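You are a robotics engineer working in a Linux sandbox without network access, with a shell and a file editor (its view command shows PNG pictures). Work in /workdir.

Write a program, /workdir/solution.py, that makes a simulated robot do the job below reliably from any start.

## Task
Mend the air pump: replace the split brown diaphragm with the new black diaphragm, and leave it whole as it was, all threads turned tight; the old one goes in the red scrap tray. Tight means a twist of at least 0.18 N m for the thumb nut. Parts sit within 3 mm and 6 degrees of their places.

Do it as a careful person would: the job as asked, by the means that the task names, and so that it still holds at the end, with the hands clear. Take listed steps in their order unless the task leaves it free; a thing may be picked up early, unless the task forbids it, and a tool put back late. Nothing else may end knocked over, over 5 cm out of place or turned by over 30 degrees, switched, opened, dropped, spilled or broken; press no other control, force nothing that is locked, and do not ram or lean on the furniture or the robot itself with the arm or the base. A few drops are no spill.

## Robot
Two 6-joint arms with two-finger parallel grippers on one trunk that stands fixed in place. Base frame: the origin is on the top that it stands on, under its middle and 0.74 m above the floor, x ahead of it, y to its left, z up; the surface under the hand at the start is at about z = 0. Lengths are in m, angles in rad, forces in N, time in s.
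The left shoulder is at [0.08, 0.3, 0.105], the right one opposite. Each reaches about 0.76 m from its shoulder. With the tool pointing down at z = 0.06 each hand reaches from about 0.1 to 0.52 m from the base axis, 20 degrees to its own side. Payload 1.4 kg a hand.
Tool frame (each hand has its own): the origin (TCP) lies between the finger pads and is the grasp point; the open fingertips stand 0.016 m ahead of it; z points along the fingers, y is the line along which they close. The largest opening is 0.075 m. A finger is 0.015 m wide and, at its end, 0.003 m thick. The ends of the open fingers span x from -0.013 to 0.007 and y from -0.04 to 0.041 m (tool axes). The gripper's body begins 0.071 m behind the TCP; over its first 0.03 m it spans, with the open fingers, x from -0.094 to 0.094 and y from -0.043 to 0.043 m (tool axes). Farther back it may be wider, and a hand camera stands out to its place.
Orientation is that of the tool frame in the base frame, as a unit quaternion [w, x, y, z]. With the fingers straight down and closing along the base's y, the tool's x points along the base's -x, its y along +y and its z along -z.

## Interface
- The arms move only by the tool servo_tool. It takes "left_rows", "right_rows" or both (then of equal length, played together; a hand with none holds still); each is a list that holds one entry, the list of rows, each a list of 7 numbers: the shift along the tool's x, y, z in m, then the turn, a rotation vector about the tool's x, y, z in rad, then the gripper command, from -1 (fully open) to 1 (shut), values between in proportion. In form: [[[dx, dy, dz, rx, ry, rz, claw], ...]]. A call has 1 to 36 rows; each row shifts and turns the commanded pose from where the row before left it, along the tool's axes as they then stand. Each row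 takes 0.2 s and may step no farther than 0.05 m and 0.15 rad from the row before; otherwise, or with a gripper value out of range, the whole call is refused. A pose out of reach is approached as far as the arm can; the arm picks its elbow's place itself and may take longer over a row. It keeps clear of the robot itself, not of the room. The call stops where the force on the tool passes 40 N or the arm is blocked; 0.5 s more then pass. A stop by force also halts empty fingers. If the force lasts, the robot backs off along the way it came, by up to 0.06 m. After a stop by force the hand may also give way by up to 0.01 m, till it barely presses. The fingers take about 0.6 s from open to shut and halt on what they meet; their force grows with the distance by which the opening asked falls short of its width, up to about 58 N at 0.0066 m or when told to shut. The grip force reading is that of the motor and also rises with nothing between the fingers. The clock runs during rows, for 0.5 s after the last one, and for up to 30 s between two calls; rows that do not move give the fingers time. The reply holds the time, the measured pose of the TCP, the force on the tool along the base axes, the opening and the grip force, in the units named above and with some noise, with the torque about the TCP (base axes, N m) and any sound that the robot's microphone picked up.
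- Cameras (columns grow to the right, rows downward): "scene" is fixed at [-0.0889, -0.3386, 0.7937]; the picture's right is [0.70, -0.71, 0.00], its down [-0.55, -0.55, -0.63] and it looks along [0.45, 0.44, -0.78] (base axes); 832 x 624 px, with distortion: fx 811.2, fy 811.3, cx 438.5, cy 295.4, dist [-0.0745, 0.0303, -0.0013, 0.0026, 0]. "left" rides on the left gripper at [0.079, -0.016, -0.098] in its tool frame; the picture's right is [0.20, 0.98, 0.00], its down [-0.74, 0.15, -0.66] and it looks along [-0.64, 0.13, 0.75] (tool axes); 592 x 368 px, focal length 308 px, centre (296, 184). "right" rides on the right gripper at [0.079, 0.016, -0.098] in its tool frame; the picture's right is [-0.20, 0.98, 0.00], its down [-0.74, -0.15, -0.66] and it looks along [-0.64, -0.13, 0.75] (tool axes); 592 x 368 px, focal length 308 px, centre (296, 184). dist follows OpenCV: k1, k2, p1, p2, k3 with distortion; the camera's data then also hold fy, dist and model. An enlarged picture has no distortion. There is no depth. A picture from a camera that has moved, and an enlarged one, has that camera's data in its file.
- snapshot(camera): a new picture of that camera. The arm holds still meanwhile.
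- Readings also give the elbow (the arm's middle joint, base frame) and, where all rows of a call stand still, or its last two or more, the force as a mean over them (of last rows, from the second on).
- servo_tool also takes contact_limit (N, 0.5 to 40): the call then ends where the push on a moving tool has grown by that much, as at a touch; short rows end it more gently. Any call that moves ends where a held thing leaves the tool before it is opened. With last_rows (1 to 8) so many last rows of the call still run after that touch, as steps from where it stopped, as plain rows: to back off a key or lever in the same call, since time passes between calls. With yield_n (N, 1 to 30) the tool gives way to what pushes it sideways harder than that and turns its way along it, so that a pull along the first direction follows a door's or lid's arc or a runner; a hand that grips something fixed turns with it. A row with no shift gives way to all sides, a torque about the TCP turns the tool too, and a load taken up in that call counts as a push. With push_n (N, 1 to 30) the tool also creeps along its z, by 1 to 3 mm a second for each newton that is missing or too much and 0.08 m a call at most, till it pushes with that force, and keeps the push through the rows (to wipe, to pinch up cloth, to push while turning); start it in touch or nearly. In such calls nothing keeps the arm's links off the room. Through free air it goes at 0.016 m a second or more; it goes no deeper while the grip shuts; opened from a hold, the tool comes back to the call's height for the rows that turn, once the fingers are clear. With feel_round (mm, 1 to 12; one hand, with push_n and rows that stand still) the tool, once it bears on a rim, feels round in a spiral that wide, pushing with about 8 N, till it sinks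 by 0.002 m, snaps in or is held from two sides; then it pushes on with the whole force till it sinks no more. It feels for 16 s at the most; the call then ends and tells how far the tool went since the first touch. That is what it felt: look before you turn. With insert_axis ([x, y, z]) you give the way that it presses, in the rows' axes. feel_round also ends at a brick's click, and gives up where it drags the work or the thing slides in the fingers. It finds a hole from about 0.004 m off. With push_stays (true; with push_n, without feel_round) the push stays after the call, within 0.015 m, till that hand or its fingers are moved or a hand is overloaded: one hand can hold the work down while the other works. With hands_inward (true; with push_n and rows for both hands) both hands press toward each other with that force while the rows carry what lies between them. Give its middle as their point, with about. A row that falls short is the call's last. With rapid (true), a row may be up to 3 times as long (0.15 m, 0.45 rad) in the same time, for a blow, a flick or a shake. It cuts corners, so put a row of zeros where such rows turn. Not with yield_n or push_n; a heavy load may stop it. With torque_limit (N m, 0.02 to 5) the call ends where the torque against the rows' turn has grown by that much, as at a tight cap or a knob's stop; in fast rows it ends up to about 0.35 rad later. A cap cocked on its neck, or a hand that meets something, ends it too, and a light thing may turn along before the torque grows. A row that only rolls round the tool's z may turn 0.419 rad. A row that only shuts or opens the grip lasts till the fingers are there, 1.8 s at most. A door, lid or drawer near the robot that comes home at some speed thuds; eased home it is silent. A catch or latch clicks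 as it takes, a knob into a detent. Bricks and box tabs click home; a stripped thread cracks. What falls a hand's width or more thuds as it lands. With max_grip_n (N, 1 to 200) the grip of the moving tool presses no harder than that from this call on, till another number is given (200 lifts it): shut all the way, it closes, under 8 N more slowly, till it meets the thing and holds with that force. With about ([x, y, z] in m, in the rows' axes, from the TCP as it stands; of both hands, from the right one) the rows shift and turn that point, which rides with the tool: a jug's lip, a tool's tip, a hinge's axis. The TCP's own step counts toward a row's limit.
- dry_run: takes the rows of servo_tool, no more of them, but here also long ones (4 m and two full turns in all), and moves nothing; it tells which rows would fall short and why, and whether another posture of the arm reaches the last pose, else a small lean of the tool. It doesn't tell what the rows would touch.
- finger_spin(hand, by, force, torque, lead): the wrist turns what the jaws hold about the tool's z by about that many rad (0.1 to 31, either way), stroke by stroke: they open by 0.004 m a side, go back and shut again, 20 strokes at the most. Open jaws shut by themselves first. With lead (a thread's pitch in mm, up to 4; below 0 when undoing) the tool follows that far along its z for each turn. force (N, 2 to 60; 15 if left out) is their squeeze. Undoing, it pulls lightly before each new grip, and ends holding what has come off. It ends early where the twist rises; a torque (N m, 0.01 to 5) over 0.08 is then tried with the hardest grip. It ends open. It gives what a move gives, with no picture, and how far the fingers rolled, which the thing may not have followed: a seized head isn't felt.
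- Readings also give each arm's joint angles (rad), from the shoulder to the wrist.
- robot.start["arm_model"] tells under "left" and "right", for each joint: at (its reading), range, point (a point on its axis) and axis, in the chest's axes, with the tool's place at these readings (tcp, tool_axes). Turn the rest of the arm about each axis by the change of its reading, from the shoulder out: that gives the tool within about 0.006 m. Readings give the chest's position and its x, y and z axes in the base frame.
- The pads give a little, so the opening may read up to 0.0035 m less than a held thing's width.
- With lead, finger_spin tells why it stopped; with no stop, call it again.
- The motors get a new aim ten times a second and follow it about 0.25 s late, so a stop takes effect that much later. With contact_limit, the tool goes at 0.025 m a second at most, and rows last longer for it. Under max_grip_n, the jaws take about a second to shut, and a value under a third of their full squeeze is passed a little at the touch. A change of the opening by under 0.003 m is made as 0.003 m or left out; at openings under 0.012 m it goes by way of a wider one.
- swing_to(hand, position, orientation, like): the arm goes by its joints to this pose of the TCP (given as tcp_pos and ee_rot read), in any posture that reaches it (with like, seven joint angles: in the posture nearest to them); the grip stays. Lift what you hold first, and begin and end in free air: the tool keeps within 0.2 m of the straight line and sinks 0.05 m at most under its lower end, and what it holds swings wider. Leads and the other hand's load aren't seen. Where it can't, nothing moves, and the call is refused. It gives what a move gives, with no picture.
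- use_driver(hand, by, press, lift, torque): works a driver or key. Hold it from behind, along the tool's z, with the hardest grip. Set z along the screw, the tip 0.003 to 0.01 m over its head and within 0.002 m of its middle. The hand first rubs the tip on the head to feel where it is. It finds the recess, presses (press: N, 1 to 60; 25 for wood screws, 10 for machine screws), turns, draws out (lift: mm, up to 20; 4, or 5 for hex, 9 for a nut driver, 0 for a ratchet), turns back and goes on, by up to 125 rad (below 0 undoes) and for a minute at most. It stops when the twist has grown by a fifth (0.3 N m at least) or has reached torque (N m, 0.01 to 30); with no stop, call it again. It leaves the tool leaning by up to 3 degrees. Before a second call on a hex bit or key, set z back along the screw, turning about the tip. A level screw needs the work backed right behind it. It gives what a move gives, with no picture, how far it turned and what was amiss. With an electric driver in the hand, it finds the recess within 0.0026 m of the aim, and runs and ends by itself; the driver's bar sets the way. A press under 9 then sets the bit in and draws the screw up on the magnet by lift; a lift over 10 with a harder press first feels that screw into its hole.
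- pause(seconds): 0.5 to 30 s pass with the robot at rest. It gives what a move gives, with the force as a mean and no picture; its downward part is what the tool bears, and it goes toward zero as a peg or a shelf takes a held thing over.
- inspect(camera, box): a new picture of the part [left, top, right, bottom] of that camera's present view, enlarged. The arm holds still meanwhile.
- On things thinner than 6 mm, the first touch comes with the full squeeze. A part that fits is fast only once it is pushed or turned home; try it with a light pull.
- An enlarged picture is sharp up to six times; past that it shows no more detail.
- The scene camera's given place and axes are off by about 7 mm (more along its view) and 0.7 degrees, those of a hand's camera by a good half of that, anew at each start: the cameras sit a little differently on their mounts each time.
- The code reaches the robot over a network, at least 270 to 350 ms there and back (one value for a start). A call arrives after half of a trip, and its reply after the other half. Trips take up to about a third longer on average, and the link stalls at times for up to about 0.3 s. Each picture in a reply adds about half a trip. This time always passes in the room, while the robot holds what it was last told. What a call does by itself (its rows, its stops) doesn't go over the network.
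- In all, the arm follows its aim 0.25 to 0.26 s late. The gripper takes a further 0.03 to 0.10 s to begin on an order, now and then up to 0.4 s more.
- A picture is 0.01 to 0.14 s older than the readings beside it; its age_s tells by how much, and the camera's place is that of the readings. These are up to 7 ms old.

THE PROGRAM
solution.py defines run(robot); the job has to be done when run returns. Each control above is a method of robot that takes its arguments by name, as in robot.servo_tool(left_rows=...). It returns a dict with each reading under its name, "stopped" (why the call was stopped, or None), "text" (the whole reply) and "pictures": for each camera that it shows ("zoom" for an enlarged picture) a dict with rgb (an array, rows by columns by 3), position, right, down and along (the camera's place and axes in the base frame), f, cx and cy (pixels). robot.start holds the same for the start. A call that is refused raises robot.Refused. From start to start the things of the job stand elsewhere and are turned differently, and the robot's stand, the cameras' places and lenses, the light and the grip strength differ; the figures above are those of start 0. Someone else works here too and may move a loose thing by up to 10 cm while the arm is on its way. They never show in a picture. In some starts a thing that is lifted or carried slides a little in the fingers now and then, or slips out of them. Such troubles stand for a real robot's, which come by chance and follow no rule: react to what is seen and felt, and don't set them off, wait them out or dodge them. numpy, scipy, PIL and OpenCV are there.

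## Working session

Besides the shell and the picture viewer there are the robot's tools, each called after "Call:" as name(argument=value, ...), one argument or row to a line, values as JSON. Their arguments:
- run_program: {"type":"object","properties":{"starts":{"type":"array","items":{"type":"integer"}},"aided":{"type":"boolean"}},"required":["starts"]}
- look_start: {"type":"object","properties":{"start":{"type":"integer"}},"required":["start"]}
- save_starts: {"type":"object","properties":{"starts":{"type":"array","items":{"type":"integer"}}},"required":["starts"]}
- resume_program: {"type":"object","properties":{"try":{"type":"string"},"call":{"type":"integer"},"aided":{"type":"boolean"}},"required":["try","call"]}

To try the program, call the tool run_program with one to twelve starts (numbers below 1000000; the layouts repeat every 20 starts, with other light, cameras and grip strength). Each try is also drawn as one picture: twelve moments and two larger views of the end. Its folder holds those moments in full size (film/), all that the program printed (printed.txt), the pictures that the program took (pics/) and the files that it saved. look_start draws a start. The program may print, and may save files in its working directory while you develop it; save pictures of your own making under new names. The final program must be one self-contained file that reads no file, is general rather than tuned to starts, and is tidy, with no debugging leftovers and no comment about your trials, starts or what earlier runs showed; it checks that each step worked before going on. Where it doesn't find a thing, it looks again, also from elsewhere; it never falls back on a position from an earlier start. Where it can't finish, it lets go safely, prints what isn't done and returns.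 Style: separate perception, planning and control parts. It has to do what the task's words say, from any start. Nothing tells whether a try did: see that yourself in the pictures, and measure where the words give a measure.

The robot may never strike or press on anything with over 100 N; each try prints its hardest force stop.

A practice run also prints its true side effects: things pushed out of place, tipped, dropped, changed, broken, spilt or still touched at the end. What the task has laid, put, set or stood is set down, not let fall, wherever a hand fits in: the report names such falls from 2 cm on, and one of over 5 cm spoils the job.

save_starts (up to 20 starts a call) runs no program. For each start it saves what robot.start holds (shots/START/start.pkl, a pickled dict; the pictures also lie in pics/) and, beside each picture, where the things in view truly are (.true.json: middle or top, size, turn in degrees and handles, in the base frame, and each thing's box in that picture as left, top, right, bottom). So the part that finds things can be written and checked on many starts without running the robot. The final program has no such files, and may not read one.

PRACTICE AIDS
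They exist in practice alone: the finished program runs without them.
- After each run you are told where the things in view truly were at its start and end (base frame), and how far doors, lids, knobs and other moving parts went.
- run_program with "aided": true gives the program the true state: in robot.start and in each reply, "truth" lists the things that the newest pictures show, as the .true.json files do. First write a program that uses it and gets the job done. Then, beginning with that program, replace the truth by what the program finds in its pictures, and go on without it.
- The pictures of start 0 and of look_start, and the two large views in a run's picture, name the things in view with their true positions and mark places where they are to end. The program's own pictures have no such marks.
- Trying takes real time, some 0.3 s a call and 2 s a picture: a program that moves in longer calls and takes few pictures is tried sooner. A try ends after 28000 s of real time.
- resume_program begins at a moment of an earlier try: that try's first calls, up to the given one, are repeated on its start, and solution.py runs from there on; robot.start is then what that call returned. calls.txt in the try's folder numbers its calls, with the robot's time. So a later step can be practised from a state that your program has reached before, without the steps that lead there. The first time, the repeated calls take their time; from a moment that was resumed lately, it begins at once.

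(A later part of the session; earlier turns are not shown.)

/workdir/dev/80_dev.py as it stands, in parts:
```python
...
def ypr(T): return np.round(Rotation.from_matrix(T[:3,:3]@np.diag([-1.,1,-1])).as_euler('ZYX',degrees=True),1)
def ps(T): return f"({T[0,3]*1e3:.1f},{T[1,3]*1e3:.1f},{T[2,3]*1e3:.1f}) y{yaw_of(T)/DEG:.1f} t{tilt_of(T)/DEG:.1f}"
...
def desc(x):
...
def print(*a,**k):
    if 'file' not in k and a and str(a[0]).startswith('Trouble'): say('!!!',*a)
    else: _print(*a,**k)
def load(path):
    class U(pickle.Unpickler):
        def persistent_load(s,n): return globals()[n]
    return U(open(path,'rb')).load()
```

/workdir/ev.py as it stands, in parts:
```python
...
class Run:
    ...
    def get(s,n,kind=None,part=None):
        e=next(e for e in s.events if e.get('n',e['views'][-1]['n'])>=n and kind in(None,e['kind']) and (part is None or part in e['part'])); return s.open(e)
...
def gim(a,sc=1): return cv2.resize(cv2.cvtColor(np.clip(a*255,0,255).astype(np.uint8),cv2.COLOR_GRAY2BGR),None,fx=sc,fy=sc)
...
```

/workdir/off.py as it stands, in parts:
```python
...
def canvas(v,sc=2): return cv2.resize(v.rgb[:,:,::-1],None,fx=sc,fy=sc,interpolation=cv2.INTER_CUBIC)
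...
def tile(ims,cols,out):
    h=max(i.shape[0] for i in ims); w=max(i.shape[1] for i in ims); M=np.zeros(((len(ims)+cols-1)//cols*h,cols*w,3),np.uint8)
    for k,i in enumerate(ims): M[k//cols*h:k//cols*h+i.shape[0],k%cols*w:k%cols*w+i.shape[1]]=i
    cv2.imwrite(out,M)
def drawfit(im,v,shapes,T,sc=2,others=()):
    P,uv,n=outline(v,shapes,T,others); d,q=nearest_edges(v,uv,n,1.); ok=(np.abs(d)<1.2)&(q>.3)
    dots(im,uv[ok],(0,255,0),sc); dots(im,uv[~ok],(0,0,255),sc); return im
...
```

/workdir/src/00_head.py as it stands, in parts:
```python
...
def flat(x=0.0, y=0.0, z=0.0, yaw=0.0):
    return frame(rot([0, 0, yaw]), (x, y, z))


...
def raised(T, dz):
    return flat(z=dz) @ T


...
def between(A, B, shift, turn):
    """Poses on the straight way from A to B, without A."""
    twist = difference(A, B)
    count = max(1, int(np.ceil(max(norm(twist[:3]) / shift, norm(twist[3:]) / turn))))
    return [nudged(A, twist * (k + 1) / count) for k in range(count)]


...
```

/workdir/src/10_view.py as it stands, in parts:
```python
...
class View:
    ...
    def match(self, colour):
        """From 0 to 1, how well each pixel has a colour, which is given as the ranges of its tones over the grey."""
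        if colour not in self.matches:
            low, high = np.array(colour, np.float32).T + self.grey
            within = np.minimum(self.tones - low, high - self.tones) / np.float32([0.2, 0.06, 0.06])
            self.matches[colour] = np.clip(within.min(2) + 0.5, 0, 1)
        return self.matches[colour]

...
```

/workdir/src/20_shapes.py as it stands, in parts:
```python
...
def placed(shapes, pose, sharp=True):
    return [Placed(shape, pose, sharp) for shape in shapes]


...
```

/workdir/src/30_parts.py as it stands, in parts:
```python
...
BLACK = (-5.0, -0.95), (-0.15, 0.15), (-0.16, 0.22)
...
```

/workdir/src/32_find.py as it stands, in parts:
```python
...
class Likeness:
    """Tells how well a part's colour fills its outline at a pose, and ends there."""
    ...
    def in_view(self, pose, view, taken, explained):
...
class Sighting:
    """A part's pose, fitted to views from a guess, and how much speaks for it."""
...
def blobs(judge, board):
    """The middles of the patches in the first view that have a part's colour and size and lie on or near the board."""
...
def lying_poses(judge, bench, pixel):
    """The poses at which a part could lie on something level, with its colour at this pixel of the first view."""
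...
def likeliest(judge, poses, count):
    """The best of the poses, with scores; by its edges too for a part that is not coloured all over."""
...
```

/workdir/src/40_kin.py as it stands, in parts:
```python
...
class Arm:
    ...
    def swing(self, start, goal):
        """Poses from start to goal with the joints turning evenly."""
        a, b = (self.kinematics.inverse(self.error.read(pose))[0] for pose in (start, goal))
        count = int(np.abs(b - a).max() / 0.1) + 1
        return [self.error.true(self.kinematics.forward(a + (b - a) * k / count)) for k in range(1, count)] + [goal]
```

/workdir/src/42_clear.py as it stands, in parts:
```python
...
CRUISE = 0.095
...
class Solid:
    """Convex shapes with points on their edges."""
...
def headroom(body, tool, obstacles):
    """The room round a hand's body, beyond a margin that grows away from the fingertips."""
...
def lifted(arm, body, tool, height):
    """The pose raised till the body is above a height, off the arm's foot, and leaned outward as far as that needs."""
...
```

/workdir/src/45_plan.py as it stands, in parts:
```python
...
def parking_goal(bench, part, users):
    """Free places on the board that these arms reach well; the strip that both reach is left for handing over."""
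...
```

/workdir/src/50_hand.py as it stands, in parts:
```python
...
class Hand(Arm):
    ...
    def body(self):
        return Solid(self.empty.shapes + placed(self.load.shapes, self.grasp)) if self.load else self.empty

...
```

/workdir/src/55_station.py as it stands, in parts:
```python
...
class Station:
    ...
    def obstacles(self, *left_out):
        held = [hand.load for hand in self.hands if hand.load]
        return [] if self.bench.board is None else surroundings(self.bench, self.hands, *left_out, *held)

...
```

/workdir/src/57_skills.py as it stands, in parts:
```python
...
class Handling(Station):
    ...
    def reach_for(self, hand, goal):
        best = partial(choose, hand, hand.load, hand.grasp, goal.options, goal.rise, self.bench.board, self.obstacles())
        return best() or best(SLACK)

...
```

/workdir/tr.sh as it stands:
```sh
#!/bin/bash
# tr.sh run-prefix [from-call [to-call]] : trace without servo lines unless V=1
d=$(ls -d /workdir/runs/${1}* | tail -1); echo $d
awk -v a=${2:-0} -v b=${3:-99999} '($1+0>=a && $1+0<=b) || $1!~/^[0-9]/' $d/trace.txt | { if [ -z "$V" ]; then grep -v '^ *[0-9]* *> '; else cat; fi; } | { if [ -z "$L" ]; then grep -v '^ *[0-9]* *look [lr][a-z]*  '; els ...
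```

```bash
cd /workdir && W=190 ./tr.sh 050_start20 120 187 | grep -v 'no clear\|STEP [0-9]* take off the thumb nut 2\|make_safe' | head -70
```

```text
/workdir/runs/050_start20
 120 confirm pump L0.91 S0.90 n284 v0.44 (304.2,74.3,9.0) y73.0 t0.0 d [-0.1 -0. -0.]
 120 seated thumb nut 1 L0.96 S0.70 n118 [0. 0.2 4.1 -0.4 -0.4 0.]
 128 confirm pump L0.88 S0.92 n291 v0.43 (304.2,74.3,9.0) y72.9 t0.0 d [-0. -0. -0.]
 128 seated thumb nut 1 L0.96 S0.72 n122 [-0.1 0.2 4.6 -0.6 -0.5 0.]
 135 confirm pump L0.88 S0.92 n293 v0.46 (304.2,74.2,9.0) y72.9 t0.0 d [-0. -0. 0.]
 135 seated thumb nut 1 L0.95 S0.74 n127 [0. 0.1 5.2 -0.4 -0.2 0.]
 143 confirm pump L0.91 S0.92 n289 v0.46 (304.2,74.2,9.0) y73.0 t0.0 d [-0. -0. 0.]
 143 seated thumb nut 1 L0.94 S0.73 n123 [-0.4 0.1 5.6 -0.4 -0.5 0.]
 146 lift_nut left thumb nut 1
 148 held thumb nut 1 gap24.4 [1.7 -0. 21.1] L0.76 S0.76 n43 [-0.1 -0.1 -0.9 0.1] | slip L0.76 S0.77 n44 [-0. -0.2 -1.3 0.5]
 148 pump_stays_down thumb nut 1 0.009000 -> True 
 149 = -> True 
 149 park thumb nut 1
 149 reach_for left -> reach c0.2 (327.5,247.7,9.0) y-89.5 t0.0 tool[-89.5 0.3 0.2] 
 149 set_down left reach c0.2 (327.5,247.7,9.0) y-89.5 t0.0 tool[-89.5 0.3 0.2] 0.025
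 151 held thumb nut 1 gap24.4 [1.7 -0. 21.1] L0.35 S0.75 n41 BAD [-0.3 -0.1 -1.1 0.3] | slip L0.35 S0.76 n42 BAD [-0.1 -0.1 -1.5 0.7]
 151 leads new diaphragm @ 151 [(0.9, 259, 225, 21), (0.67, 332, 196, 23), (0.48, 355, 290, 23), (0.49, 335, 162, 21), (0.5, 264, 234, 23)] [0.3s]
 151 !!! Trouble: the new diaphragm has moved.
 151 === STEP 6 find the new diaphragm | real 308s cpu 26s sim 288s
 154 leads new diaphragm @ 154 [(0.83, 253, 224, 23), (0.73, 324, 153, 21), (0.67, 319, 157, 21), (0.59, 274, 79, 23), (0.56, 261, 222, 23), (0.35, 279, 109, 23)] [0.2s]
 154 examine new diaphragm [253. 224. 23.]
 160 search new diaphragm -> None [2.2s]
 160 search new diaphragm -> None 
 160 leads new diaphragm @ 156 [(0.37, 242, 227, 23), (0.44, 261, 51, 23), (0.34, 241, 220, 23)] [0.1s]
 160 leads new diaphragm @ 159 [(0.47, 332, 165, 23)] [0.1s]
 160 examine new diaphragm [324. 153. 21.]
 166 search new diaphragm -> None [2.1s]
 166 search new diaphragm -> None 
 166 leads new diaphragm @ 162 [(0.93, 253, 216, 23), (0.54, 354, 171, 23), (0.48, 261, 222, 23), (0.49, 282, 105, 23), (0.47, 273, 73, 23)] [0.3s]
 166 leads new diaphragm @ 165 [(0.9, 264, 222, 23), (0.57, 270, 226, 23)] [0.1s]
 166 examine new diaphragm [274. 79. 23.]
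 174 search new diaphragm -> None [2.1s]
 174 search new diaphragm -> None 
 174 leads new diaphragm @ 170 [(0.76, 249, 214, 21), (0.25, 644, 104, 12), (0.42, 263, 71, 21), (0.5, 261, 47, 15), (0.56, 244, 204, 23), (0.41, 254, 225, 23), (0.44, 279, 112, 21)] [0.3s]
 174 leads new diaphragm @ 173 [(0.49, 339, 67, 23)] [0.1s]
 174 examine new diaphragm [354. 171. 23.]
 180 search new diaphragm -> None [1.1s]
 180 search new diaphragm -> None [2.0s]
 180 leads new diaphragm @ 176 [(0.9, 258, 220, 15), (0.16, 607, 11, 14), (0.3, 586, 35, 14), (0.51, 253, 205, 21), (0.43, 260, 223, 23), (0.57, 287, 134, 23)] [0.3s]
 180 leads new diaphragm @ 179 [(0.76, 258, 220, 15), (0.13, 620, 60, 12), (0.68, 333, 158, 21), (0.39, 254, 60, 21), (0.65, 262, 222, 23), (0.31, 333, 179, 21), (0.77, 333, 151, 23)] [0.3s]
 180 examine new diaphragm [287. 134. 23.]
 186 search new diaphragm -> None [2.1s]
 186 search new diaphragm -> L0.78 S0.52 n47 v0.38 (263.3,213.7,15.7) y112.2 t9.8 [1.8s]
 186 park thumb nut 1
 186 reach_for left -> reach c0.2 (327.3,277.7,9.0) y60.5 t0.0 tool[60.5 0.3 0.2] 
 186 set_down left reach c0.2 (327.3,277.7,9.0) y60.5 t0.0 tool[60.5 0.3 0.2] 0.025
 186 park thumb nut 1
 186 reach_for left -> reach c0.2 (327.3,277.7,9.0) y60.5 t0.0 tool[60.5 0.3 0.2] 
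 186 set_down left reach c0.2 (327.3,277.7,9.0) y60.5 t0.0 tool[60.5 0.3 0.2] 0.025
 186 park thumb nut 1
 186 reach_for left -> reach c0.2 (327.3,277.7,9.0) y60.5 t0.0 tool[60.5 0.3 0.2] 
 186 set_down left reach c0.2 (327.3,277.7,9.0) y60.5 t0.0 tool[60.5 0.3 0.2] 0.025
 186 park thumb nut 1
 186 reach_for left -> reach c0.2 (327.3,277.7,9.0) y60.5 t0.0 tool[60.5 0.3 0.2] 
 186 set_down left reach c0.2 (327.3,277.7,9.0) y60.5 t0.0 tool[60.5 0.3 0.2] 0.025
 186 park thumb nut 1
 186 reach_for left -> reach c0.2 (327.3,277.7,9.0) y60.5 t0.0 tool[60.5 0.3 0.2] 
 186 set_down left reach c0.2 (327.3,277.7,9.0) y60.5 t0.0 tool[60.5 0.3 0.2] 0.025
 186 park thumb nut 1
 186 reach_for left -> reach c0.2 (327.3,277.7,9.0) y60.5 t0.0 tool[60.5 0.3 0.2] 
 186 set_down left reach c0.2 (327.3,277.7,9.0) y60.5 t0.0 tool[60.5 0.3 0.2] 0.025
 186 park thumb nut 1
 186 reach_for left -> reach c0.2 (327.3,277.7,9.0) y60.5 t0.0 tool[60.5 0.3 0.2] 
 186 set_down left reach c0.2 (327.3,277.7,9.0) y60.5 t0.0 tool[60.5 0.3 0.2] 0.025
 186 park thumb nut 1
 186 reach_for left -> reach c0.2 (327.3,277.7,9.0) y60.5 t0.0 tool[60.5 0.3 0.2] 
 186 set_down left reach c0.2 (327.3,277.7,9.0) y60.5 t0.0 tool[60.5 0.3 0.2] 0.025
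 186 park thumb nut 1
 186 reach_for left -> reach c0.2 (327.3,277.7,9.0) y60.5 t0.0 tool[60.5 0.3 0.2] 
```

View /workdir/runs/050_start20/film.png

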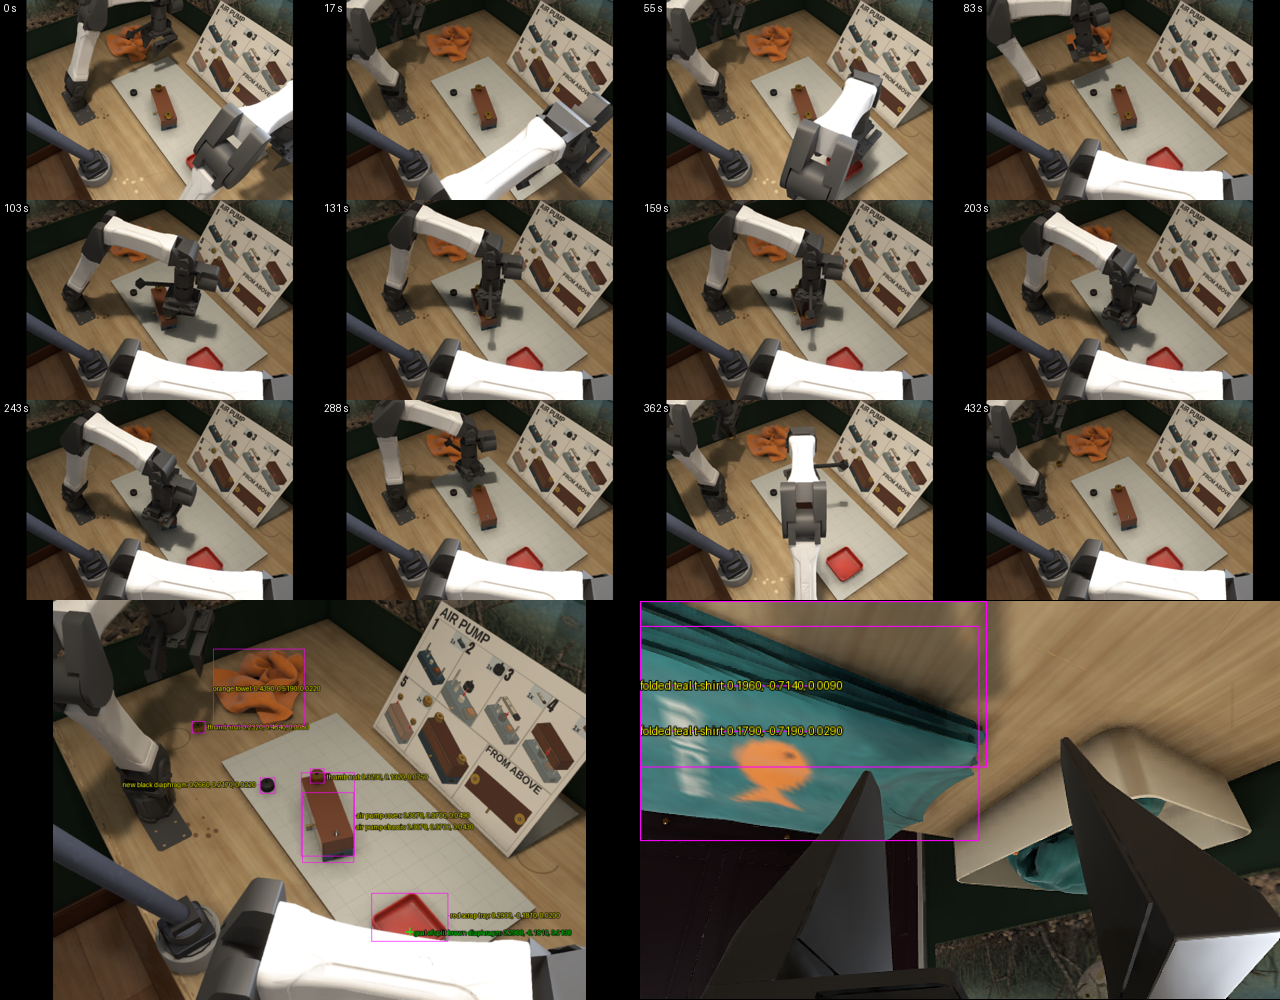

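```bash
cd /workdir && cat > t66.py <<'E'
from ev import *
r=Run('050_start20')
ims=[]
for n in (160,):
    views,part,b,e=r.get(n,'search')
    T=flat(.2625,.2215,.009)
    for vs in (views,views[::-1]):
        j=Likeness(vs,part,b); print('blobs',np.round(blobs(j,b.board)))
        for px in blobs(j,b.board): print(np.round(px),[(round(s,2),ps(p)) for s,p in likeliest(j,lying_poses(j,b,px),3)])
    j=Likeness(views,part,b); s=Sighting(j,T); print(desc(s),[j.in_view(s.pose,*x) for x in zip(j.views,j.taken,j.explained)],[v.grey for v in views])
    for v in views: ims.append(drawfit(canvas(v,1),v,part.shapes,s.pose,1))
    for v in views: ims.append(gim(v.match(BLACK)*(1-.5*(v.covered>0))))
tile(ims,2,'v/a.png')
E
python3 t66.py; sed -n 1,110p src/10_view.py
```

```text
blobs [[320. 156.]
 [511. 275.]
 [289. 165.]
 [ 63. 342.]]
[320. 156.] [(np.float64(0.36), '(245.7,230.7,9.0) y0.0 t0.0'), (np.float64(0.35), '(239.6,230.9,15.5) y0.0 t28.0'), (np.float64(0.35), '(238.7,234.9,27.4) y120.0 t131.0')]
[511. 275.] [(np.float64(0.31), '(275.9,273.4,27.4) y-120.0 t131.0'), (np.float64(0.3), '(274.3,279.6,27.4) y150.0 t131.0'), (np.float64(0.3), '(282.6,276.4,15.5) y150.0 t28.0')]
[289. 165.] [(np.float64(0.32), '(247.7,223.0,9.0) y0.0 t0.0'), (np.float64(0.31), '(240.6,219.7,27.4) y-120.0 t131.0'), (np.float64(0.3), '(238.0,220.6,22.9) y30.0 t90.0')]
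[ 63. 342.] [(np.float64(0.24), '(296.4,155.7,27.4) y-30.0 t131.0'), (np.float64(0.24), '(294.7,154.1,27.4) y-60.0 t131.0'), (np.float64(0.23), '(297.0,158.0,27.4) y-0.0 t131.0')]
blobs []
L0.06 S0.18 n37 v0.50 BAD (262.6,222.3,9.0) y0.0 t0.0 [(np.float64(0.055949249680383374), np.float64(1.0)), (np.float32(0.0), np.float64(0.0))] [array([ 5.24,  0.06, -0.12], dtype=float32), array([ 5.27,  0.06, -0.12], dtype=float32)]


# ======================================================================================
# Perception: pictures, and the board's grid as a calibration plate
# ======================================================================================

BOARD_TOP = 9 * MM
BOARD_HALF = np.array([300, 145]) * MM
GRID_PITCH = 40 * MM
GRID_PHASE = np.array([0, 5]) * MM


def sample(image, uv):
    """Bilinear samples at pixel positions of any shape."""
    count = uv[..., 0].size
    table = np.zeros((-(-max(count, 1) // 512) * 512, 2), np.float32)
    table[:count] = uv.reshape(-1, 2)
    values = cv2.remap(image, table.reshape(-1, 512, 2), None, cv2.INTER_LINEAR, borderMode=cv2.BORDER_REPLICATE)
    return values.reshape((len(table),) + image.shape[2:])[:count].reshape(uv.shape[:-1] + image.shape[2:])


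def derivative(image, du, dv):
    return cv2.Sobel(image, cv2.CV_32F, du, dv, ksize=3) / (8 if du + dv == 1 else 4)


class View:
    """A picture from a hand's camera, with the camera's pose as given and as best known.

    `doubt` is the covariance of that pose, and `mount` the camera's pose in the frame of the tool.
    """

    def __init__(self, picture):
        self.f = float(picture["f"])
        self.centre = np.array([picture["cx"], picture["cy"]], float) - 0.5
        self.rgb = np.ascontiguousarray(picture["rgb"])
        self.size = np.array(self.rgb.shape[1::-1])
        u, _, vt = np.linalg.svd(np.array([picture["right"], picture["down"], picture["along"]], float).T)
        self.given = frame(u @ vt, picture["position"])
        self.pose, self.doubt, self.mount = self.given.copy(), None, None
        self.covered = np.zeros(self.rgb.shape[:2], np.uint8)
        self.gap, self.grey, self.matches = None, None, {}

    @property
    def tool(self):
        return self.pose @ inv(self.mount)

    @property
    def eye(self):
        return self.pose[:3, 3]

    def project(self, points):
        local = apply(inv(self.pose), points)
        return np.clip(local[..., :2] / np.maximum(local[..., 2:], 1e-4) * self.f + self.centre, -2e4, 2e4)

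    def rays(self, uv):
        uv = np.asarray(uv, float)
        return np.concatenate([(uv - self.centre) / self.f, np.ones(uv.shape[:-1] + (1,))], -1)

    def on_plane(self, uv, z, pose=None):
        pose = self.pose if pose is None else pose
        rays = self.rays(uv) @ pose[:3, :3].T
        return pose[:3, 3] + rays * (z - pose[2, 3]) / np.minimum(rays[..., 2:], -1e-3)

    def shows(self, uv, margin=3):
        inside = (uv > margin).all(-1) & (uv < self.size - 1 - margin).all(-1)
        return inside & (sample(self.covered, uv) == 0)

    def mask(self, clouds):
        """The pixels within the outline of any of these clouds of points."""
        mask = np.zeros(self.rgb.shape[:2], np.uint8)
        for cloud in clouds:
            ahead = cloud[apply(inv(self.pose), cloud)[:, 2] > 5 * MM]
            if len(ahead):
                cv2.fillConvexPoly(mask, cv2.convexHull(np.round(self.project(ahead)).astype(np.int32)), 1)
        return mask

    @cached_property
    def tones(self):
        """Brightness, red over green and blue over green, as logarithms."""
        log = np.log(cv2.GaussianBlur(self.rgb.astype(np.float32), (0, 0), 0.8) + 3)
        return np.dstack([log.mean(2), log[..., 0] - log[..., 1], log[..., 2] - log[..., 1]])

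    def balance(self, board, fallback):
        """Takes the board's grey as the measure for colours, and returns it."""
        spots = np.mgrid[-1:1:70j, -1:1:35j].reshape(2, -1).T * (BOARD_HALF - 0.01)
        spots = apply(board, np.c_[spots, np.full(len(spots), BOARD_TOP)])
        uv = self.project(spots)
        tones = sample(self.tones, uv[self.shows(uv)])
        self.grey = fallback
        if len(tones) > 150:
            light = tones[tones[:, 0] >= np.median(tones[:, 0])]
            tint = np.median(light[:, 1:], axis=0)
            greys = tones[norm(tones[:, 1:] - tint, axis=1) < 0.08]
            if len(greys) > 0.3 * len(tones):
                self.grey = np.r_[np.percentile(greys[:, 0], 60), tint].astype(np.float32)
        return self.grey

    def match(self, colour):
        """From 0 to 1, how well each pixel has a colour, which is given as the ranges of its tones over the grey."""
        if colour not in self.matches:
            low, high = np.array(colour, np.float32).T + self.grey
            within = np.minimum(self.tones - low, high - self.tones) / np.float32([0.2, 0.06, 0.06])
            self.matches[colour] = np.clip(within.min(2) + 0.5, 0, 1)
        return self.matches[colour]

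    @cached_property
    def gradients(self):
        colour = cv2.GaussianBlur(self.rgb.astype(np.float32), (0, 0), 0.9) + 14
        features = np.dstack([np.sqrt(colour.mean(2)) / 7, 1.5 * np.log(colour[..., 0] / colour[..., 1]),
                              1.5 * np.log(colour[..., 2] / colour[..., 1])])
```

View /workdir/v/a.png

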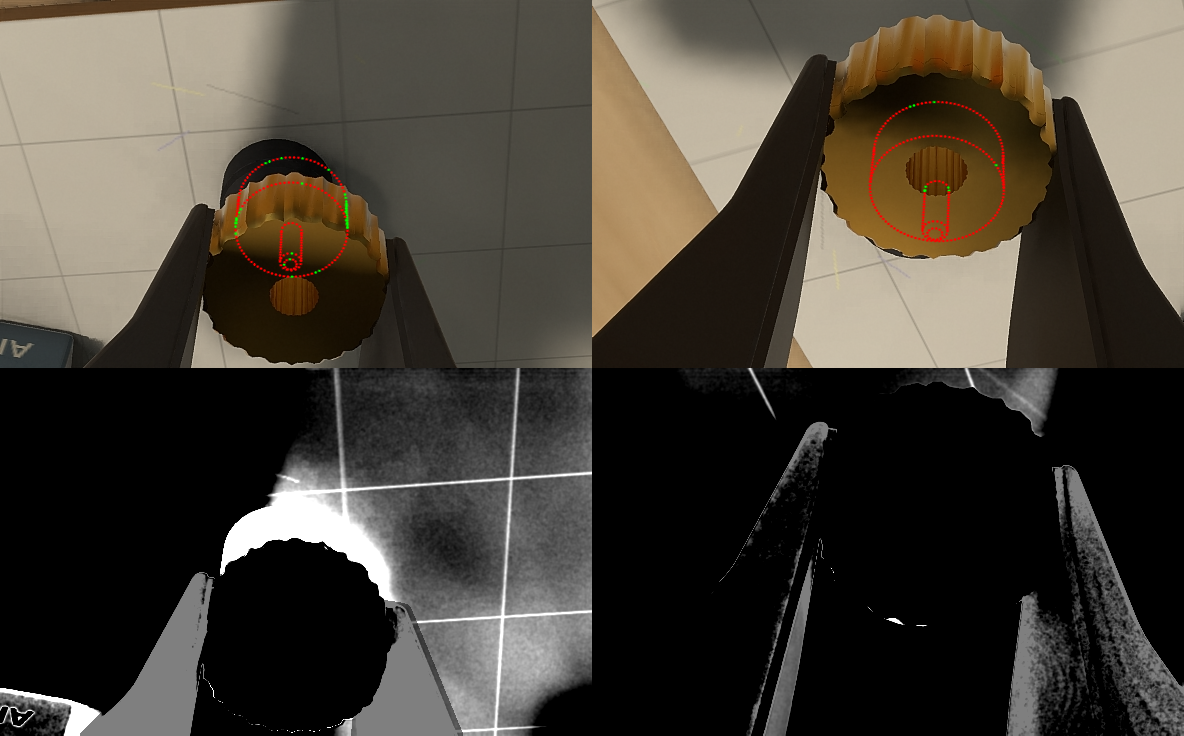

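```bash
cd /workdir && cat > t67.py <<'E'
from ev import *
n,job=load('runs/050_start20/step8.ck'); b=job.bench; h=job.hands[0]; obs=job.obstacles(); body=h.body
print(ps(h.pose),ypr(h.pose),h.load.name, ps(job.hands[1].pose))
part=h.load; goal=parking_goal(b,part,[h]); reach=job.reach_for(h,goal); g=raised(reach.tool,.025)
obs=obs+[Solid(placed(h.partner.body.shapes,h.partner.pose),.015)]
print(headroom(body,h.pose,obs),headroom(body,g,obs))
for height in CRUISE+np.arange(5)*.02:
    a,c=(lifted(h,body,p,height) for p in (h.pose,g))
    if a is None or c is None: print(height,a is None,c is None); continue
    legs=between(h.pose,a,.02,.12),h.swing(a,c),between(c,g,.02,.12)
    print(height,ps(a),ypr(a),ps(c),ypr(c),[(round(1e3*min(headroom(body,p,obs) for p in leg)),int(np.argmin([min(headroom(body,p,[o]) for p in leg) for o in obs]))) for leg in legs],len(obs))
E
python3 t67.py; W=200 ./tr.sh 050_start25 790 836 | grep -v leads | tail -42
```

```text
(205.0,455.7,174.7) y-135.4 t158.6 [ 44.6 -21.4  -0.2] thumb nut 1 (359.2,115.4,133.7) y-15.3 t164.5
0.03 -1.7466939341209686e-05
0.095 (205.0,455.7,174.7) y-135.4 t158.6 [ 44.6 -21.4  -0.2] (328.0,279.2,115.1) y-119.5 t179.6 [60.5  0.3  0.2] [(30, 0), (-2, 8), (-2, 8)] 9
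0.115 (205.0,455.7,174.7) y-135.4 t158.6 [ 44.6 -21.4  -0.2] (328.0,279.2,135.1) y-119.5 t179.6 [60.5  0.3  0.2] [(30, 0), (0, 8), (-2, 8)] 9
0.135 (205.0,455.7,174.7) y-135.4 t158.6 [ 44.6 -21.4  -0.2] (328.0,279.2,155.5) y-119.5 t177.3 [60.5 -1.  -2.5] [(30, 0), (4, 8), (-2, 8)] 9
0.155 (205.0,455.7,177.1) y-135.4 t158.6 [ 44.6 -21.4  -0.2] (328.0,279.2,175.9) y-119.4 t174.3 [60.6 -2.3 -5.2] [(30, 0), (10, 8), (-3, 8)] 9
0.175 (205.0,455.7,197.1) y-135.4 t158.6 [ 44.6 -21.4  -0.2] (328.0,279.2,196.4) y-119.1 t168.3 [ 60.9  -4.8 -10.7] [(30, 0), (22, 8), (-4, 8)] 9
 804 === STEP 15 screw on and tighten the thumb nut 2 | real 1558s cpu 101s sim 1340s
 804 start_nut thumb nut 2
 804 fetch thumb nut 2
 805 plan thumb nut 2 -> transfer left c0.2 reach c0.0 (231.7,320.7,9.0) y-89.1 t0.0 tool[-89.1 0. 0.] 
 805 pick thumb nut 2 transfer left c0.2 reach c0.0 (231.7,320.7,9.0) y-89.1 t0.0 tool[-89.1 0. 0.]
 805 approach left thumb nut 2 (231.7,320.7,28.5) y90.9 t180.0
 807 confirm thumb nut 2 L0.87 S0.72 n47 v1.00 (231.9,320.7,9.0) y-89.1 t0.0 d [0.2 -0. 0.]
 810 confirm thumb nut 2 L0.86 S0.73 n55 v1.00 (231.7,320.7,9.0) y-89.1 t0.0 d [-0.2 -0. 0.]
 814 confirm thumb nut 2 L0.85 S0.76 n62 v1.00 (231.8,320.8,9.0) y-89.1 t0.0 d [0.1 0.1 0.]
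 818 held thumb nut 2 gap24.5 [0.3 -0. 19.9] L0.86 S0.61 n31 [-0.1 0.1 -0.3 0.2] | slip L0.85 S0.63 n31 [-0. 0.2 -0.5 0.5]
 818 reach_for left -> reach c0.2 (294.3,152.4,67.0) y-148.2 t0.0 tool[-148.3 -0.1 0.] 
 818 engage left thumb nut 2 reach c0.2 (294.3,152.4,67.0) y-148.2 t0.0 tool[-148.3 -0.1 0.]
 818 line_up left thumb nut 2 reach c0.2 (294.3,152.4,67.0) y-148.2 t0.0 tool[-148.3 -0.1 0.]
 822 held thumb nut 2 gap24.5 [0.3 -0. 19.9] L0.90 S0.51 n120 [-0.1 0.3 -0.4 0.8] | slip L0.89 S0.39 n93 [-0. 0.3 0.3 -1.5]
 822 confirm pump L0.80 S0.11 n41 v0.49 BAD (353.2,121.5,9.0) y-27.5 t0.0 d [0.8 0.3 0.7]
 822 !!! Trouble: the pump is not to be seen where it was.
 822 === STEP 16 find the pump | real 1583s cpu 103s sim 1364s
 822 make_safe 
 827 examine pump [361. 126. 9.]
 834 search pump -> L0.79 S0.69 n421 v0.96 (357.6,125.8,9.0) y-34.4 t0.0 [1.1s]
 834 === STEP 17 screw on and tighten the thumb nut 2 | real 1625s cpu 109s sim 1404s
 834 start_nut thumb nut 2
 834 fetch thumb nut 2
 834 reach_for left -> reach c0.3 (303.1,163.1,67.0) y70.6 t0.0 tool[70.6 -0.7 -0.1] 
 834 engage left thumb nut 2 reach c0.3 (303.1,163.1,67.0) y70.6 t0.0 tool[70.6 -0.7 -0.1]
 834 line_up left thumb nut 2 reach c0.3 (303.1,163.1,67.0) y70.6 t0.0 tool[70.6 -0.7 -0.1]
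 835 !!! Trouble: the left hand was held up (it fell short).
 835 === STEP 18 screw on and tighten the thumb nut 2 | real 1630s cpu 109s sim 1411s
 835 make_safe 
 835 start_nut thumb nut 2
 835 fetch thumb nut 2
 835 reach_for left -> reach c0.5 (303.1,163.1,67.0) y-79.4 t0.0 tool[-79.4 -0.7 -0.1] 
 835 engage left thumb nut 2 reach c0.5 (303.1,163.1,67.0) y-79.4 t0.0 tool[-79.4 -0.7 -0.1]
 835 line_up left thumb nut 2 reach c0.5 (303.1,163.1,67.0) y-79.4 t0.0 tool[-79.4 -0.7 -0.1]
 836 !!! Trouble: the left hand was held up (it fell short).
 836 === STEP 19 screw on and tighten the thumb nut 2 | real 1632s cpu 109s sim 1412s
 836 make_safe 
 836 start_nut thumb nut 2
 836 fetch thumb nut 2
 836 reach_for left -> reach c0.5 (303.1,163.1,67.0) y10.6 t0.0 tool[10.6 -0.7 -0.1] 
 836 engage left thumb nut 2 reach c0.5 (303.1,163.1,67.0) y10.6 t0.0 tool[10.6 -0.7 -0.1]
 836 line_up left thumb nut 2 reach c0.5 (303.1,163.1,67.0) y10.6 t0.0 tool[10.6 -0.7 -0.1]
```

```bash
cd /workdir && V=1 W=150 ./tr.sh 050_start25 770 803 | cut -c1-130; V=1 W=150 ./tr.sh 050_start27 795 836 | cut -c1-130
```

```text
/workdir/runs/050_start25
 770 > l 4r [413.7 81.5 80.7] F [0.3 0.4 9.7] Mz 0.24 gap 24.5 
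 771 > l 4r [413.8 81.5 80.7] F [0.7 0.2 9.2] Mz 0.2 gap 24.5 
 772 > l 4r [413.9 81.8 80.3] F [1.2 1.4 9.3] Mz 0.23 gap 24.5 
 773 > l 4r [413.9 81.7 80.4] F [1. 0.9 8.4] Mz 0.22 gap 24.5 
 774 > l 7r [414.6 81.1 80.7] F [-4.6 3.9 -0.6] Mz -0.04 gap 24.5 
 774 = -> 0.22 
 775 > l 1r [415.6 80.9 82.5] F [-2.6 3. -1.4] Mz -0.04 gap 41.5 
 777 > l 4r rapid=True [416.2 83.8 84.1] F [-6. 4.3 -1.8] Mz -0.05 gap 41.5 
 778 > l 1r [415.6 82.1 83.1] F [3.6 -2.3 2.5] Mz 0.02 gap 41.5 
 779 confirm pump L0.81 S0.31 n120 v0.37 (352.4,121.2,9.0) y-28.2 t0.0 d [0.8 0.7 -0.3]
 779 seated thumb nut 1 L0.91 S0.57 n103 [1. -0.8 0.2 0.8 1.1 -0.]
 780 > l 1r [415.9 82.4 82.9] F [0.9 -0.7 0.3] Mz -0.02 gap 41.5 
 781 > l 1r [416.6 81.6 84.] F [-0.2 0. -0.6] Mz -0.04 gap 41.5 
 782 > l 1r max_grip_n=58 [416.8 80.9 83.5] F [-0.1 0.2 -0.5] Mz -0.06 gap 24.5 
 782 twist left [412. 89. 67.] 0.36
 783 > l 6r [416. 80.5 82.7] F [1.9 -0.9 10.7] Mz -0.03 gap 24.5 
 784 > l 5r [415.4 80.2 82.4] F [0.5 -1.3 11.2] Mz 0.32 gap 24.3 
 785 > l 4r [415.2 80.4 82.1] F [1.7 -1.8 10.8] Mz 0.17 gap 24.3 
 786 > l 4r [414.9 80.2 82.] F [1.6 -1. 10.3] Mz 0.2 gap 24.3 
 787 > l 4r [414.8 80.1 81.6] F [1.3 -0.6 11.1] Mz 0.2 gap 24.3 
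 788 > l 4r [414.6 80.2 81.5] F [-0.9 -0.2 9.4] Mz 0.24 gap 24.3 
 789 > l 4r [414.4 80.3 81.4] F [-0.2 -1.5 11.] Mz 0.2 gap 24.3 
 790 > l 4r [414. 80.1 81.7] F [0.5 -0.8 10.5] Mz 0.21 gap 24.3 
 791 > l 4r [413.9 80.3 81.5] F [2.1 -1.7 10.8] Mz 0.21 gap 24.3 
 792 > l 4r [413.7 80.2 81.4] F [-0.7 0.5 9.4] Mz 0.23 gap 24.3 
 793 > l 4r [413.5 80.4 81.3] F [0.3 0.2 9.] Mz 0.25 gap 24.3 
 794 > l 4r [413.5 80.4 81.] F [2.2 -0.7 10.9] Mz 0.27 gap 24.3 
 795 > l 4r [413.4 80.7 80.8] F [0.4 -1.8 9.3] Mz 0.28 gap 24.3 
 796 > l 4r [413.2 80.7 80.7] F [0.4 0. 8.9] Mz 0.3 gap 24.3 
 797 > l 4r [413.2 80.9 80.6] F [0.3 -0.6 9.3] Mz 0.33 gap 24.3 
 798 > l 4r [413.2 81.3 80.7] F [0.8 0.5 9.1] Mz 0.36 gap 24.3 
 799 > l 4r [413.1 81.5 80.4] F [1.9 -1.9 9.8] Mz 0.35 gap 24.3 
 800 > l 4r [413. 81.5 80.4] F [0.9 0. 9.1] Mz 0.39 gap 24.3 
 801 > l 4r [413. 81.5 80.3] F [1.5 0.1 10.1] Mz 0.37 gap 24.3 
 802 > l 7r [413.7 81.1 81.] F [-0.5 2.6 0.3] Mz -0.1 gap 24.3 
 802 = -> 0.37 
 803 > l 1r [413.6 80.5 82.3] F [-0.4 0.4 0.7] Mz 0.0 gap 41.3 
/workdir/runs/050_start27
 796 > l 12r rapid=True [386.4 97.5 86.1] F [-2.1 1.3 -2.1] Mz -0.09 gap 40.6 
 797 > l 1r [386.4 99. 87.9] F [3.5 -2.2 0.6] Mz -0.04 gap 40.6 
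 798 confirm pump L0.82 S0.71 n291 v0.36 (384.7,37.4,9.0) y-85.5 t0.0 d [-0.1 0.1 0.]
 798 seated thumb nut 2 L0.97 S0.71 n119 [-0.3 -0.8 0.4 0.8 -0.4 -0.]
 799 > l 1r [384. 99.6 87.2] F [1.8 -1.3 0.8] Mz 0.05 gap 40.6 
 800 > l 1r max_grip_n=30 [384.5 98.8 88.9] F [1.1 -1.7 2.] Mz -0.01 gap 25.1 
 801 > l 12r rapid=True torque_limit=0.15 [381.5 95.5 89.7] F [4.4 -2.6 1.5] Mz -0.13 gap 24.5 stopped in row 12 (left hand): the 
 802 > l 1r [381.6 95.8 89.5] F [-0.6 0.7 -0.5] Mz -0.06 gap 41.5 
 804 > l 11r rapid=True [385.5 97. 86.8] F [6.6 -2.8 1.3] Mz -0.02 gap 41.5 
 805 > l 1r [385.1 99.6 88.6] F [-2.8 1.2 -1.6] Mz 0.01 gap 41.5 
 806 confirm pump L0.87 S0.85 n190 v0.37 (384.0,37.6,9.0) y-85.2 t0.0 d [-0.6 0.1 0.3]
 806 seated thumb nut 2 L0.97 S0.77 n128 [-0.2 -0.7 0.1 0.6 -0.3 -0.]
 807 > l 1r [385.4 99.4 88.8] F [-0.2 0.3 0.1] Mz 0.0 gap 41.5 
 808 > l 1r [383.8 99.3 85.6] F [1.1 -0.1 1.1] Mz -0.04 gap 41.5 
 809 > l 1r max_grip_n=58 [384.3 99. 85.6] F [0.7 -0.7 0.3] Mz -0.05 gap 24.5 
 809 twist left [378. 103. 67.] 0.36
 810 > l 7r [383.4 99.8 84.] F [0.5 0.1 10.4] Mz -0.05 gap 24.5 
 811 > l 5r [383.9 100. 83.5] F [-0.9 0. 9.4] Mz 0.16 gap 24.2 
 812 > l 4r [384.1 99.8 83.3] F [-1.2 -0.8 9.4] Mz 0.22 gap 24.2 
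 813 > l 4r [384.2 99.7 83.2] F [-0.9 -0.4 9.3] Mz 0.28 gap 24.2 
 814 > l 4r [384.6 99.8 83.] F [0.4 -1.4 11.6] Mz 0.32 gap 24.2 
 815 > l 4r [384.5 99.8 82.9] F [-1.7 -1. 8.] Mz 0.28 gap 24.2 
 816 > l 4r [384.5 99.9 82.8] F [-0.9 -1. 8.9] Mz 0.34 gap 24.2 
 817 > l 4r [384.3 99.4 82.7] F [-0.2 -2.2 8.6] Mz 0.4 gap 24.2 
 818 > l 4r [384.1 98.5 82.7] F [-0.5 -1.8 9.5] Mz 0.18 gap 24.2 
 819 > l 4r [384.2 98.3 82.7] F [0.9 -2.1 10.3] Mz 0.21 gap 24.2 
 820 > l 4r [383.8 97.5 82.5] F [0.6 -2.8 9.3] Mz 0.15 gap 24.2 
 821 > l 4r [382.5 96.1 82.9] F [-0.2 -2.6 9.6] Mz 0.16 gap 24.2 
 822 > l 4r [381.7 95.1 82.8] F [-1.4 -2.5 9.1] Mz 0.14 gap 24.2 
 823 > l 4r [381.5 94.1 82.4] F [-1.5 -3. 8.9] Mz 0.2 gap 24.2 
 824 > l 4r [380.7 93.3 82.5] F [-0.5 -2.6 9.3] Mz 0.13 gap 24.2 
 825 > l 4r [380.5 92.8 82.5] F [-1.7 -4.2 9.] Mz 0.24 gap 24.2 
 826 > l 4r [379.2 91.4 82.4] F [-0.6 -4.1 8.7] Mz 0.19 gap 24.2 
 827 > l 4r [378.4 90.9 82.5] F [-2.2 -2.7 9.7] Mz 0.21 gap 24.2 
 828 > l 4r [377.5 90.4 82.4] F [-1.8 -3.4 8.7] Mz 0.17 gap 24.2 
 829 > l 4r [376.3 89.7 82.7] F [-2.5 -3.2 9.1] Mz 0.18 gap 24.2 
 830 > l 4r [375.4 89.5 82.5] F [-3.2 -2.8 9.2] Mz 0.19 gap 24.2 
 831 > l 6r [374. 87.6 84.2] F [3.1 -4.1 1.5] Mz 0.05 gap 24.2 
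 831 = -> 0.34 
 832 > l 1r [373.5 88.2 82.6] F [-1.6 0. 0.2] Mz -0.01 gap 41.2 
 833 > l 3r [374. 89.3 106.4] F [-2.1 1.8 -2.] Mz 0.02 gap 41.2 
 833 === STEP 16 check the work | real 1716s cpu 125s sim 1506s
 834 > l 29r [417.3 -19.2 132.] F [-0.4 -0.1 0.2] Mz -0.01 gap 41.2 
 835 confirm pump L0.21 S0.08 n15 v0.77 BAD (384.3,37.3,9.0) y-85.8 t0.0 d [0.2 -0.2 -0.6]
 835 !!! Trouble: the pump is not to be seen where it was.
 835 === STEP 17 find the pump | real 1725s cpu 127s sim 1515s
 835 make_safe 
 836 > l 24r [361.2 45.1 118.7] F [-0.2 -1.1 1.] Mz -0.01 gap 41.2 
```

```bash
cd /workdir && grep -n 'confirm pump\|search pump\|=== STEP' runs/050_start25/trace.txt | sed 's/  */ /g; s/^[0-9]*: //' | awk '{ if(/STEP/) print substr($0,1,50); else if (($1>560 && $1<790) || n++%8==0) print }' | cut -c1-110 | tail -62; V=1 W=150 ./tr.sh 050_start25 735 770 | cut -c1-110 | awk '/twist|torque_limit|seated|=/ {print; next} {printf "%s ", $(NF-2)} END{print ""}'
```

```text
0 === STEP 0 find the board with the left hand | r
9 === STEP 1 find the board with the right hand | 
20 === STEP 2 find the pump | real 23s cpu 2s sim 
27 search pump -> L0.75 S0.81 n499 v0.92 (348.7,120.6,9.0) y148.4 t0.0 [1.1s]
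27 === STEP 3 find the scrap tray | real 39s cpu 6
35 === STEP 4 find the new diaphragm | real 59s cp
43 === STEP 5 stand the new diaphragm in a free pl
63 === STEP 6 take off the thumb nut 1 | real 124s
124 confirm pump L0.85 S0.92 n371 v0.54 (351.5,121.1,9.0) y151.5 t0.0 d [ 0. -0. 0.]
190 confirm pump L0.86 S0.91 n344 v0.57 (351.8,121.0,9.0) y151.8 t0.0 d [-0. 0. 0.]
250 === STEP 7 take off the thumb nut 2 | real 471
257 confirm pump L0.96 S0.89 n280 v0.90 (351.4,120.9,9.0) y151.8 t0.0 d [-0.1 -0.1 0. ]
323 confirm pump L0.96 S0.80 n449 v0.87 (351.4,120.8,9.0) y152.2 t0.0 d [-0.1 0. 0. ]
370 === STEP 8 take off the cover | real 705s cpu 
394 === STEP 9 take off the lever | real 745s cpu 
396 confirm pump L0.71 S0.60 n325 v0.94 (351.2,121.3,9.0) y-28.0 t0.0 d [ 0. 0. -0.]
417 === STEP 10 put the old diaphragm in the scrap
442 confirm pump L0.73 S0.58 n320 v0.82 (351.3,121.1,9.0) y-27.8 t0.0 d [-0.1 0.1 0. ]
465 === STEP 11 fit the new diaphragm | real 917s 
505 === STEP 12 fit the lever | real 993s cpu 76s 
537 === STEP 13 fit the cover | real 1045s cpu 80s
573 confirm pump L0.87 S0.77 n279 v0.74 (351.3,120.9,9.0) y-28.1 t0.0 d [ 0. -0. -0.3]
573 === STEP 14 screw on and tighten the thumb nut
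591 confirm pump L0.91 S0.75 n317 v0.55 (351.6,121.4,9.0) y-28.2 t0.0 d [ 0.3 0.5 -0.1]
595 confirm pump L0.88 S0.77 n289 v0.50 (351.8,121.4,9.0) y-28.1 t0.0 d [ 0.2 -0.1 0. ]
611 confirm pump L0.87 S0.84 n325 v0.55 (351.4,121.0,9.0) y-27.9 t0.0 d [-0.4 -0.4 0.2]
619 confirm pump L0.86 S0.88 n361 v0.56 (351.5,121.1,9.0) y-28.0 t0.0 d [ 0.1 0.1 -0. ]
628 confirm pump L0.85 S0.87 n346 v0.55 (351.4,121.1,9.0) y-27.9 t0.0 d [-0.1 -0. 0.1]
640 confirm pump L0.85 S0.87 n349 v0.56 (351.4,121.1,9.0) y-27.9 t0.0 d [ 0. -0. -0.]
648 confirm pump L0.88 S0.88 n348 v0.55 (351.5,121.1,9.0) y-28.0 t0.0 d [ 0.1 -0. -0.1]
656 confirm pump L0.86 S0.88 n354 v0.55 (351.5,121.1,9.0) y-28.0 t0.0 d [-0. 0. -0.]
666 confirm pump L0.85 S0.88 n349 v0.56 (351.4,121.1,9.0) y-27.9 t0.0 d [-0.1 -0. 0.1]
674 confirm pump L0.85 S0.89 n362 v0.55 (351.4,121.2,9.0) y-27.9 t0.0 d [ 0. 0.1 -0. ]
681 confirm pump L0.86 S0.90 n356 v0.55 (351.5,121.2,9.0) y-28.0 t0.0 d [ 0.1 0. -0.1]
691 confirm pump L0.84 S0.90 n359 v0.56 (351.5,121.2,9.0) y-28.0 t0.0 d [-0. 0. 0.]
698 confirm pump L0.84 S0.89 n360 v0.55 (351.5,121.1,9.0) y-28.0 t0.0 d [ 0. -0.1 0. ]
705 confirm pump L0.84 S0.89 n368 v0.55 (351.7,121.0,9.0) y-28.0 t0.0 d [ 0.2 -0.1 -0.1]
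713 confirm pump L0.85 S0.89 n373 v0.52 (351.7,120.9,9.0) y-28.0 t0.0 d [-0. -0.1 0. ]
721 confirm pump L0.84 S0.90 n372 v0.54 (351.7,121.0,9.0) y-28.0 t0.0 d [ 0. 0.1 -0. ]
729 confirm pump L0.90 S0.87 n360 v0.55 (351.9,120.4,9.0) y-28.2 t0.0 d [ 0.1 -0.6 -0.1]
736 confirm pump L0.90 S0.87 n364 v0.55 (351.8,120.4,9.0) y-28.2 t0.0 d [-0. -0. 0.]
743 confirm pump L0.90 S0.87 n364 v0.55 (351.8,120.4,9.0) y-28.2 t0.0 d [-0.1 0. -0. ]
751 confirm pump L0.90 S0.86 n361 v0.39 (351.7,120.5,9.0) y-27.9 t0.0 d [-0.1 0.1 0.3]
779 confirm pump L0.81 S0.31 n120 v0.37 (352.4,121.2,9.0) y-28.2 t0.0 d [ 0.8 0.7 -0.3]
804 === STEP 15 screw on and tighten the thumb nut
822 confirm pump L0.80 S0.11 n41 v0.49 BAD (353.2,121.5,9.0) y-27.5 t0.0 d [0.8 0.3 0.7]
822 === STEP 16 find the pump | real 1583s cpu 103
834 === STEP 17 screw on and tighten the thumb nut
835 === STEP 18 screw on and tighten the thumb nut
836 === STEP 19 screw on and tighten the thumb nut
837 === STEP 20 screw on and tighten the thumb nut
838 === STEP 21 screw on and tighten the thumb nut
839 === STEP 22 screw on and tighten the thumb nut
840 === STEP 23 screw on and tighten the thumb nut
841 === STEP 24 screw on and tighten the thumb nut
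842 === STEP 25 screw on and tighten the thumb nutawk: cmd. line:1: (FILENAME=- FNR=1) fatal: attempt to access field -1
```

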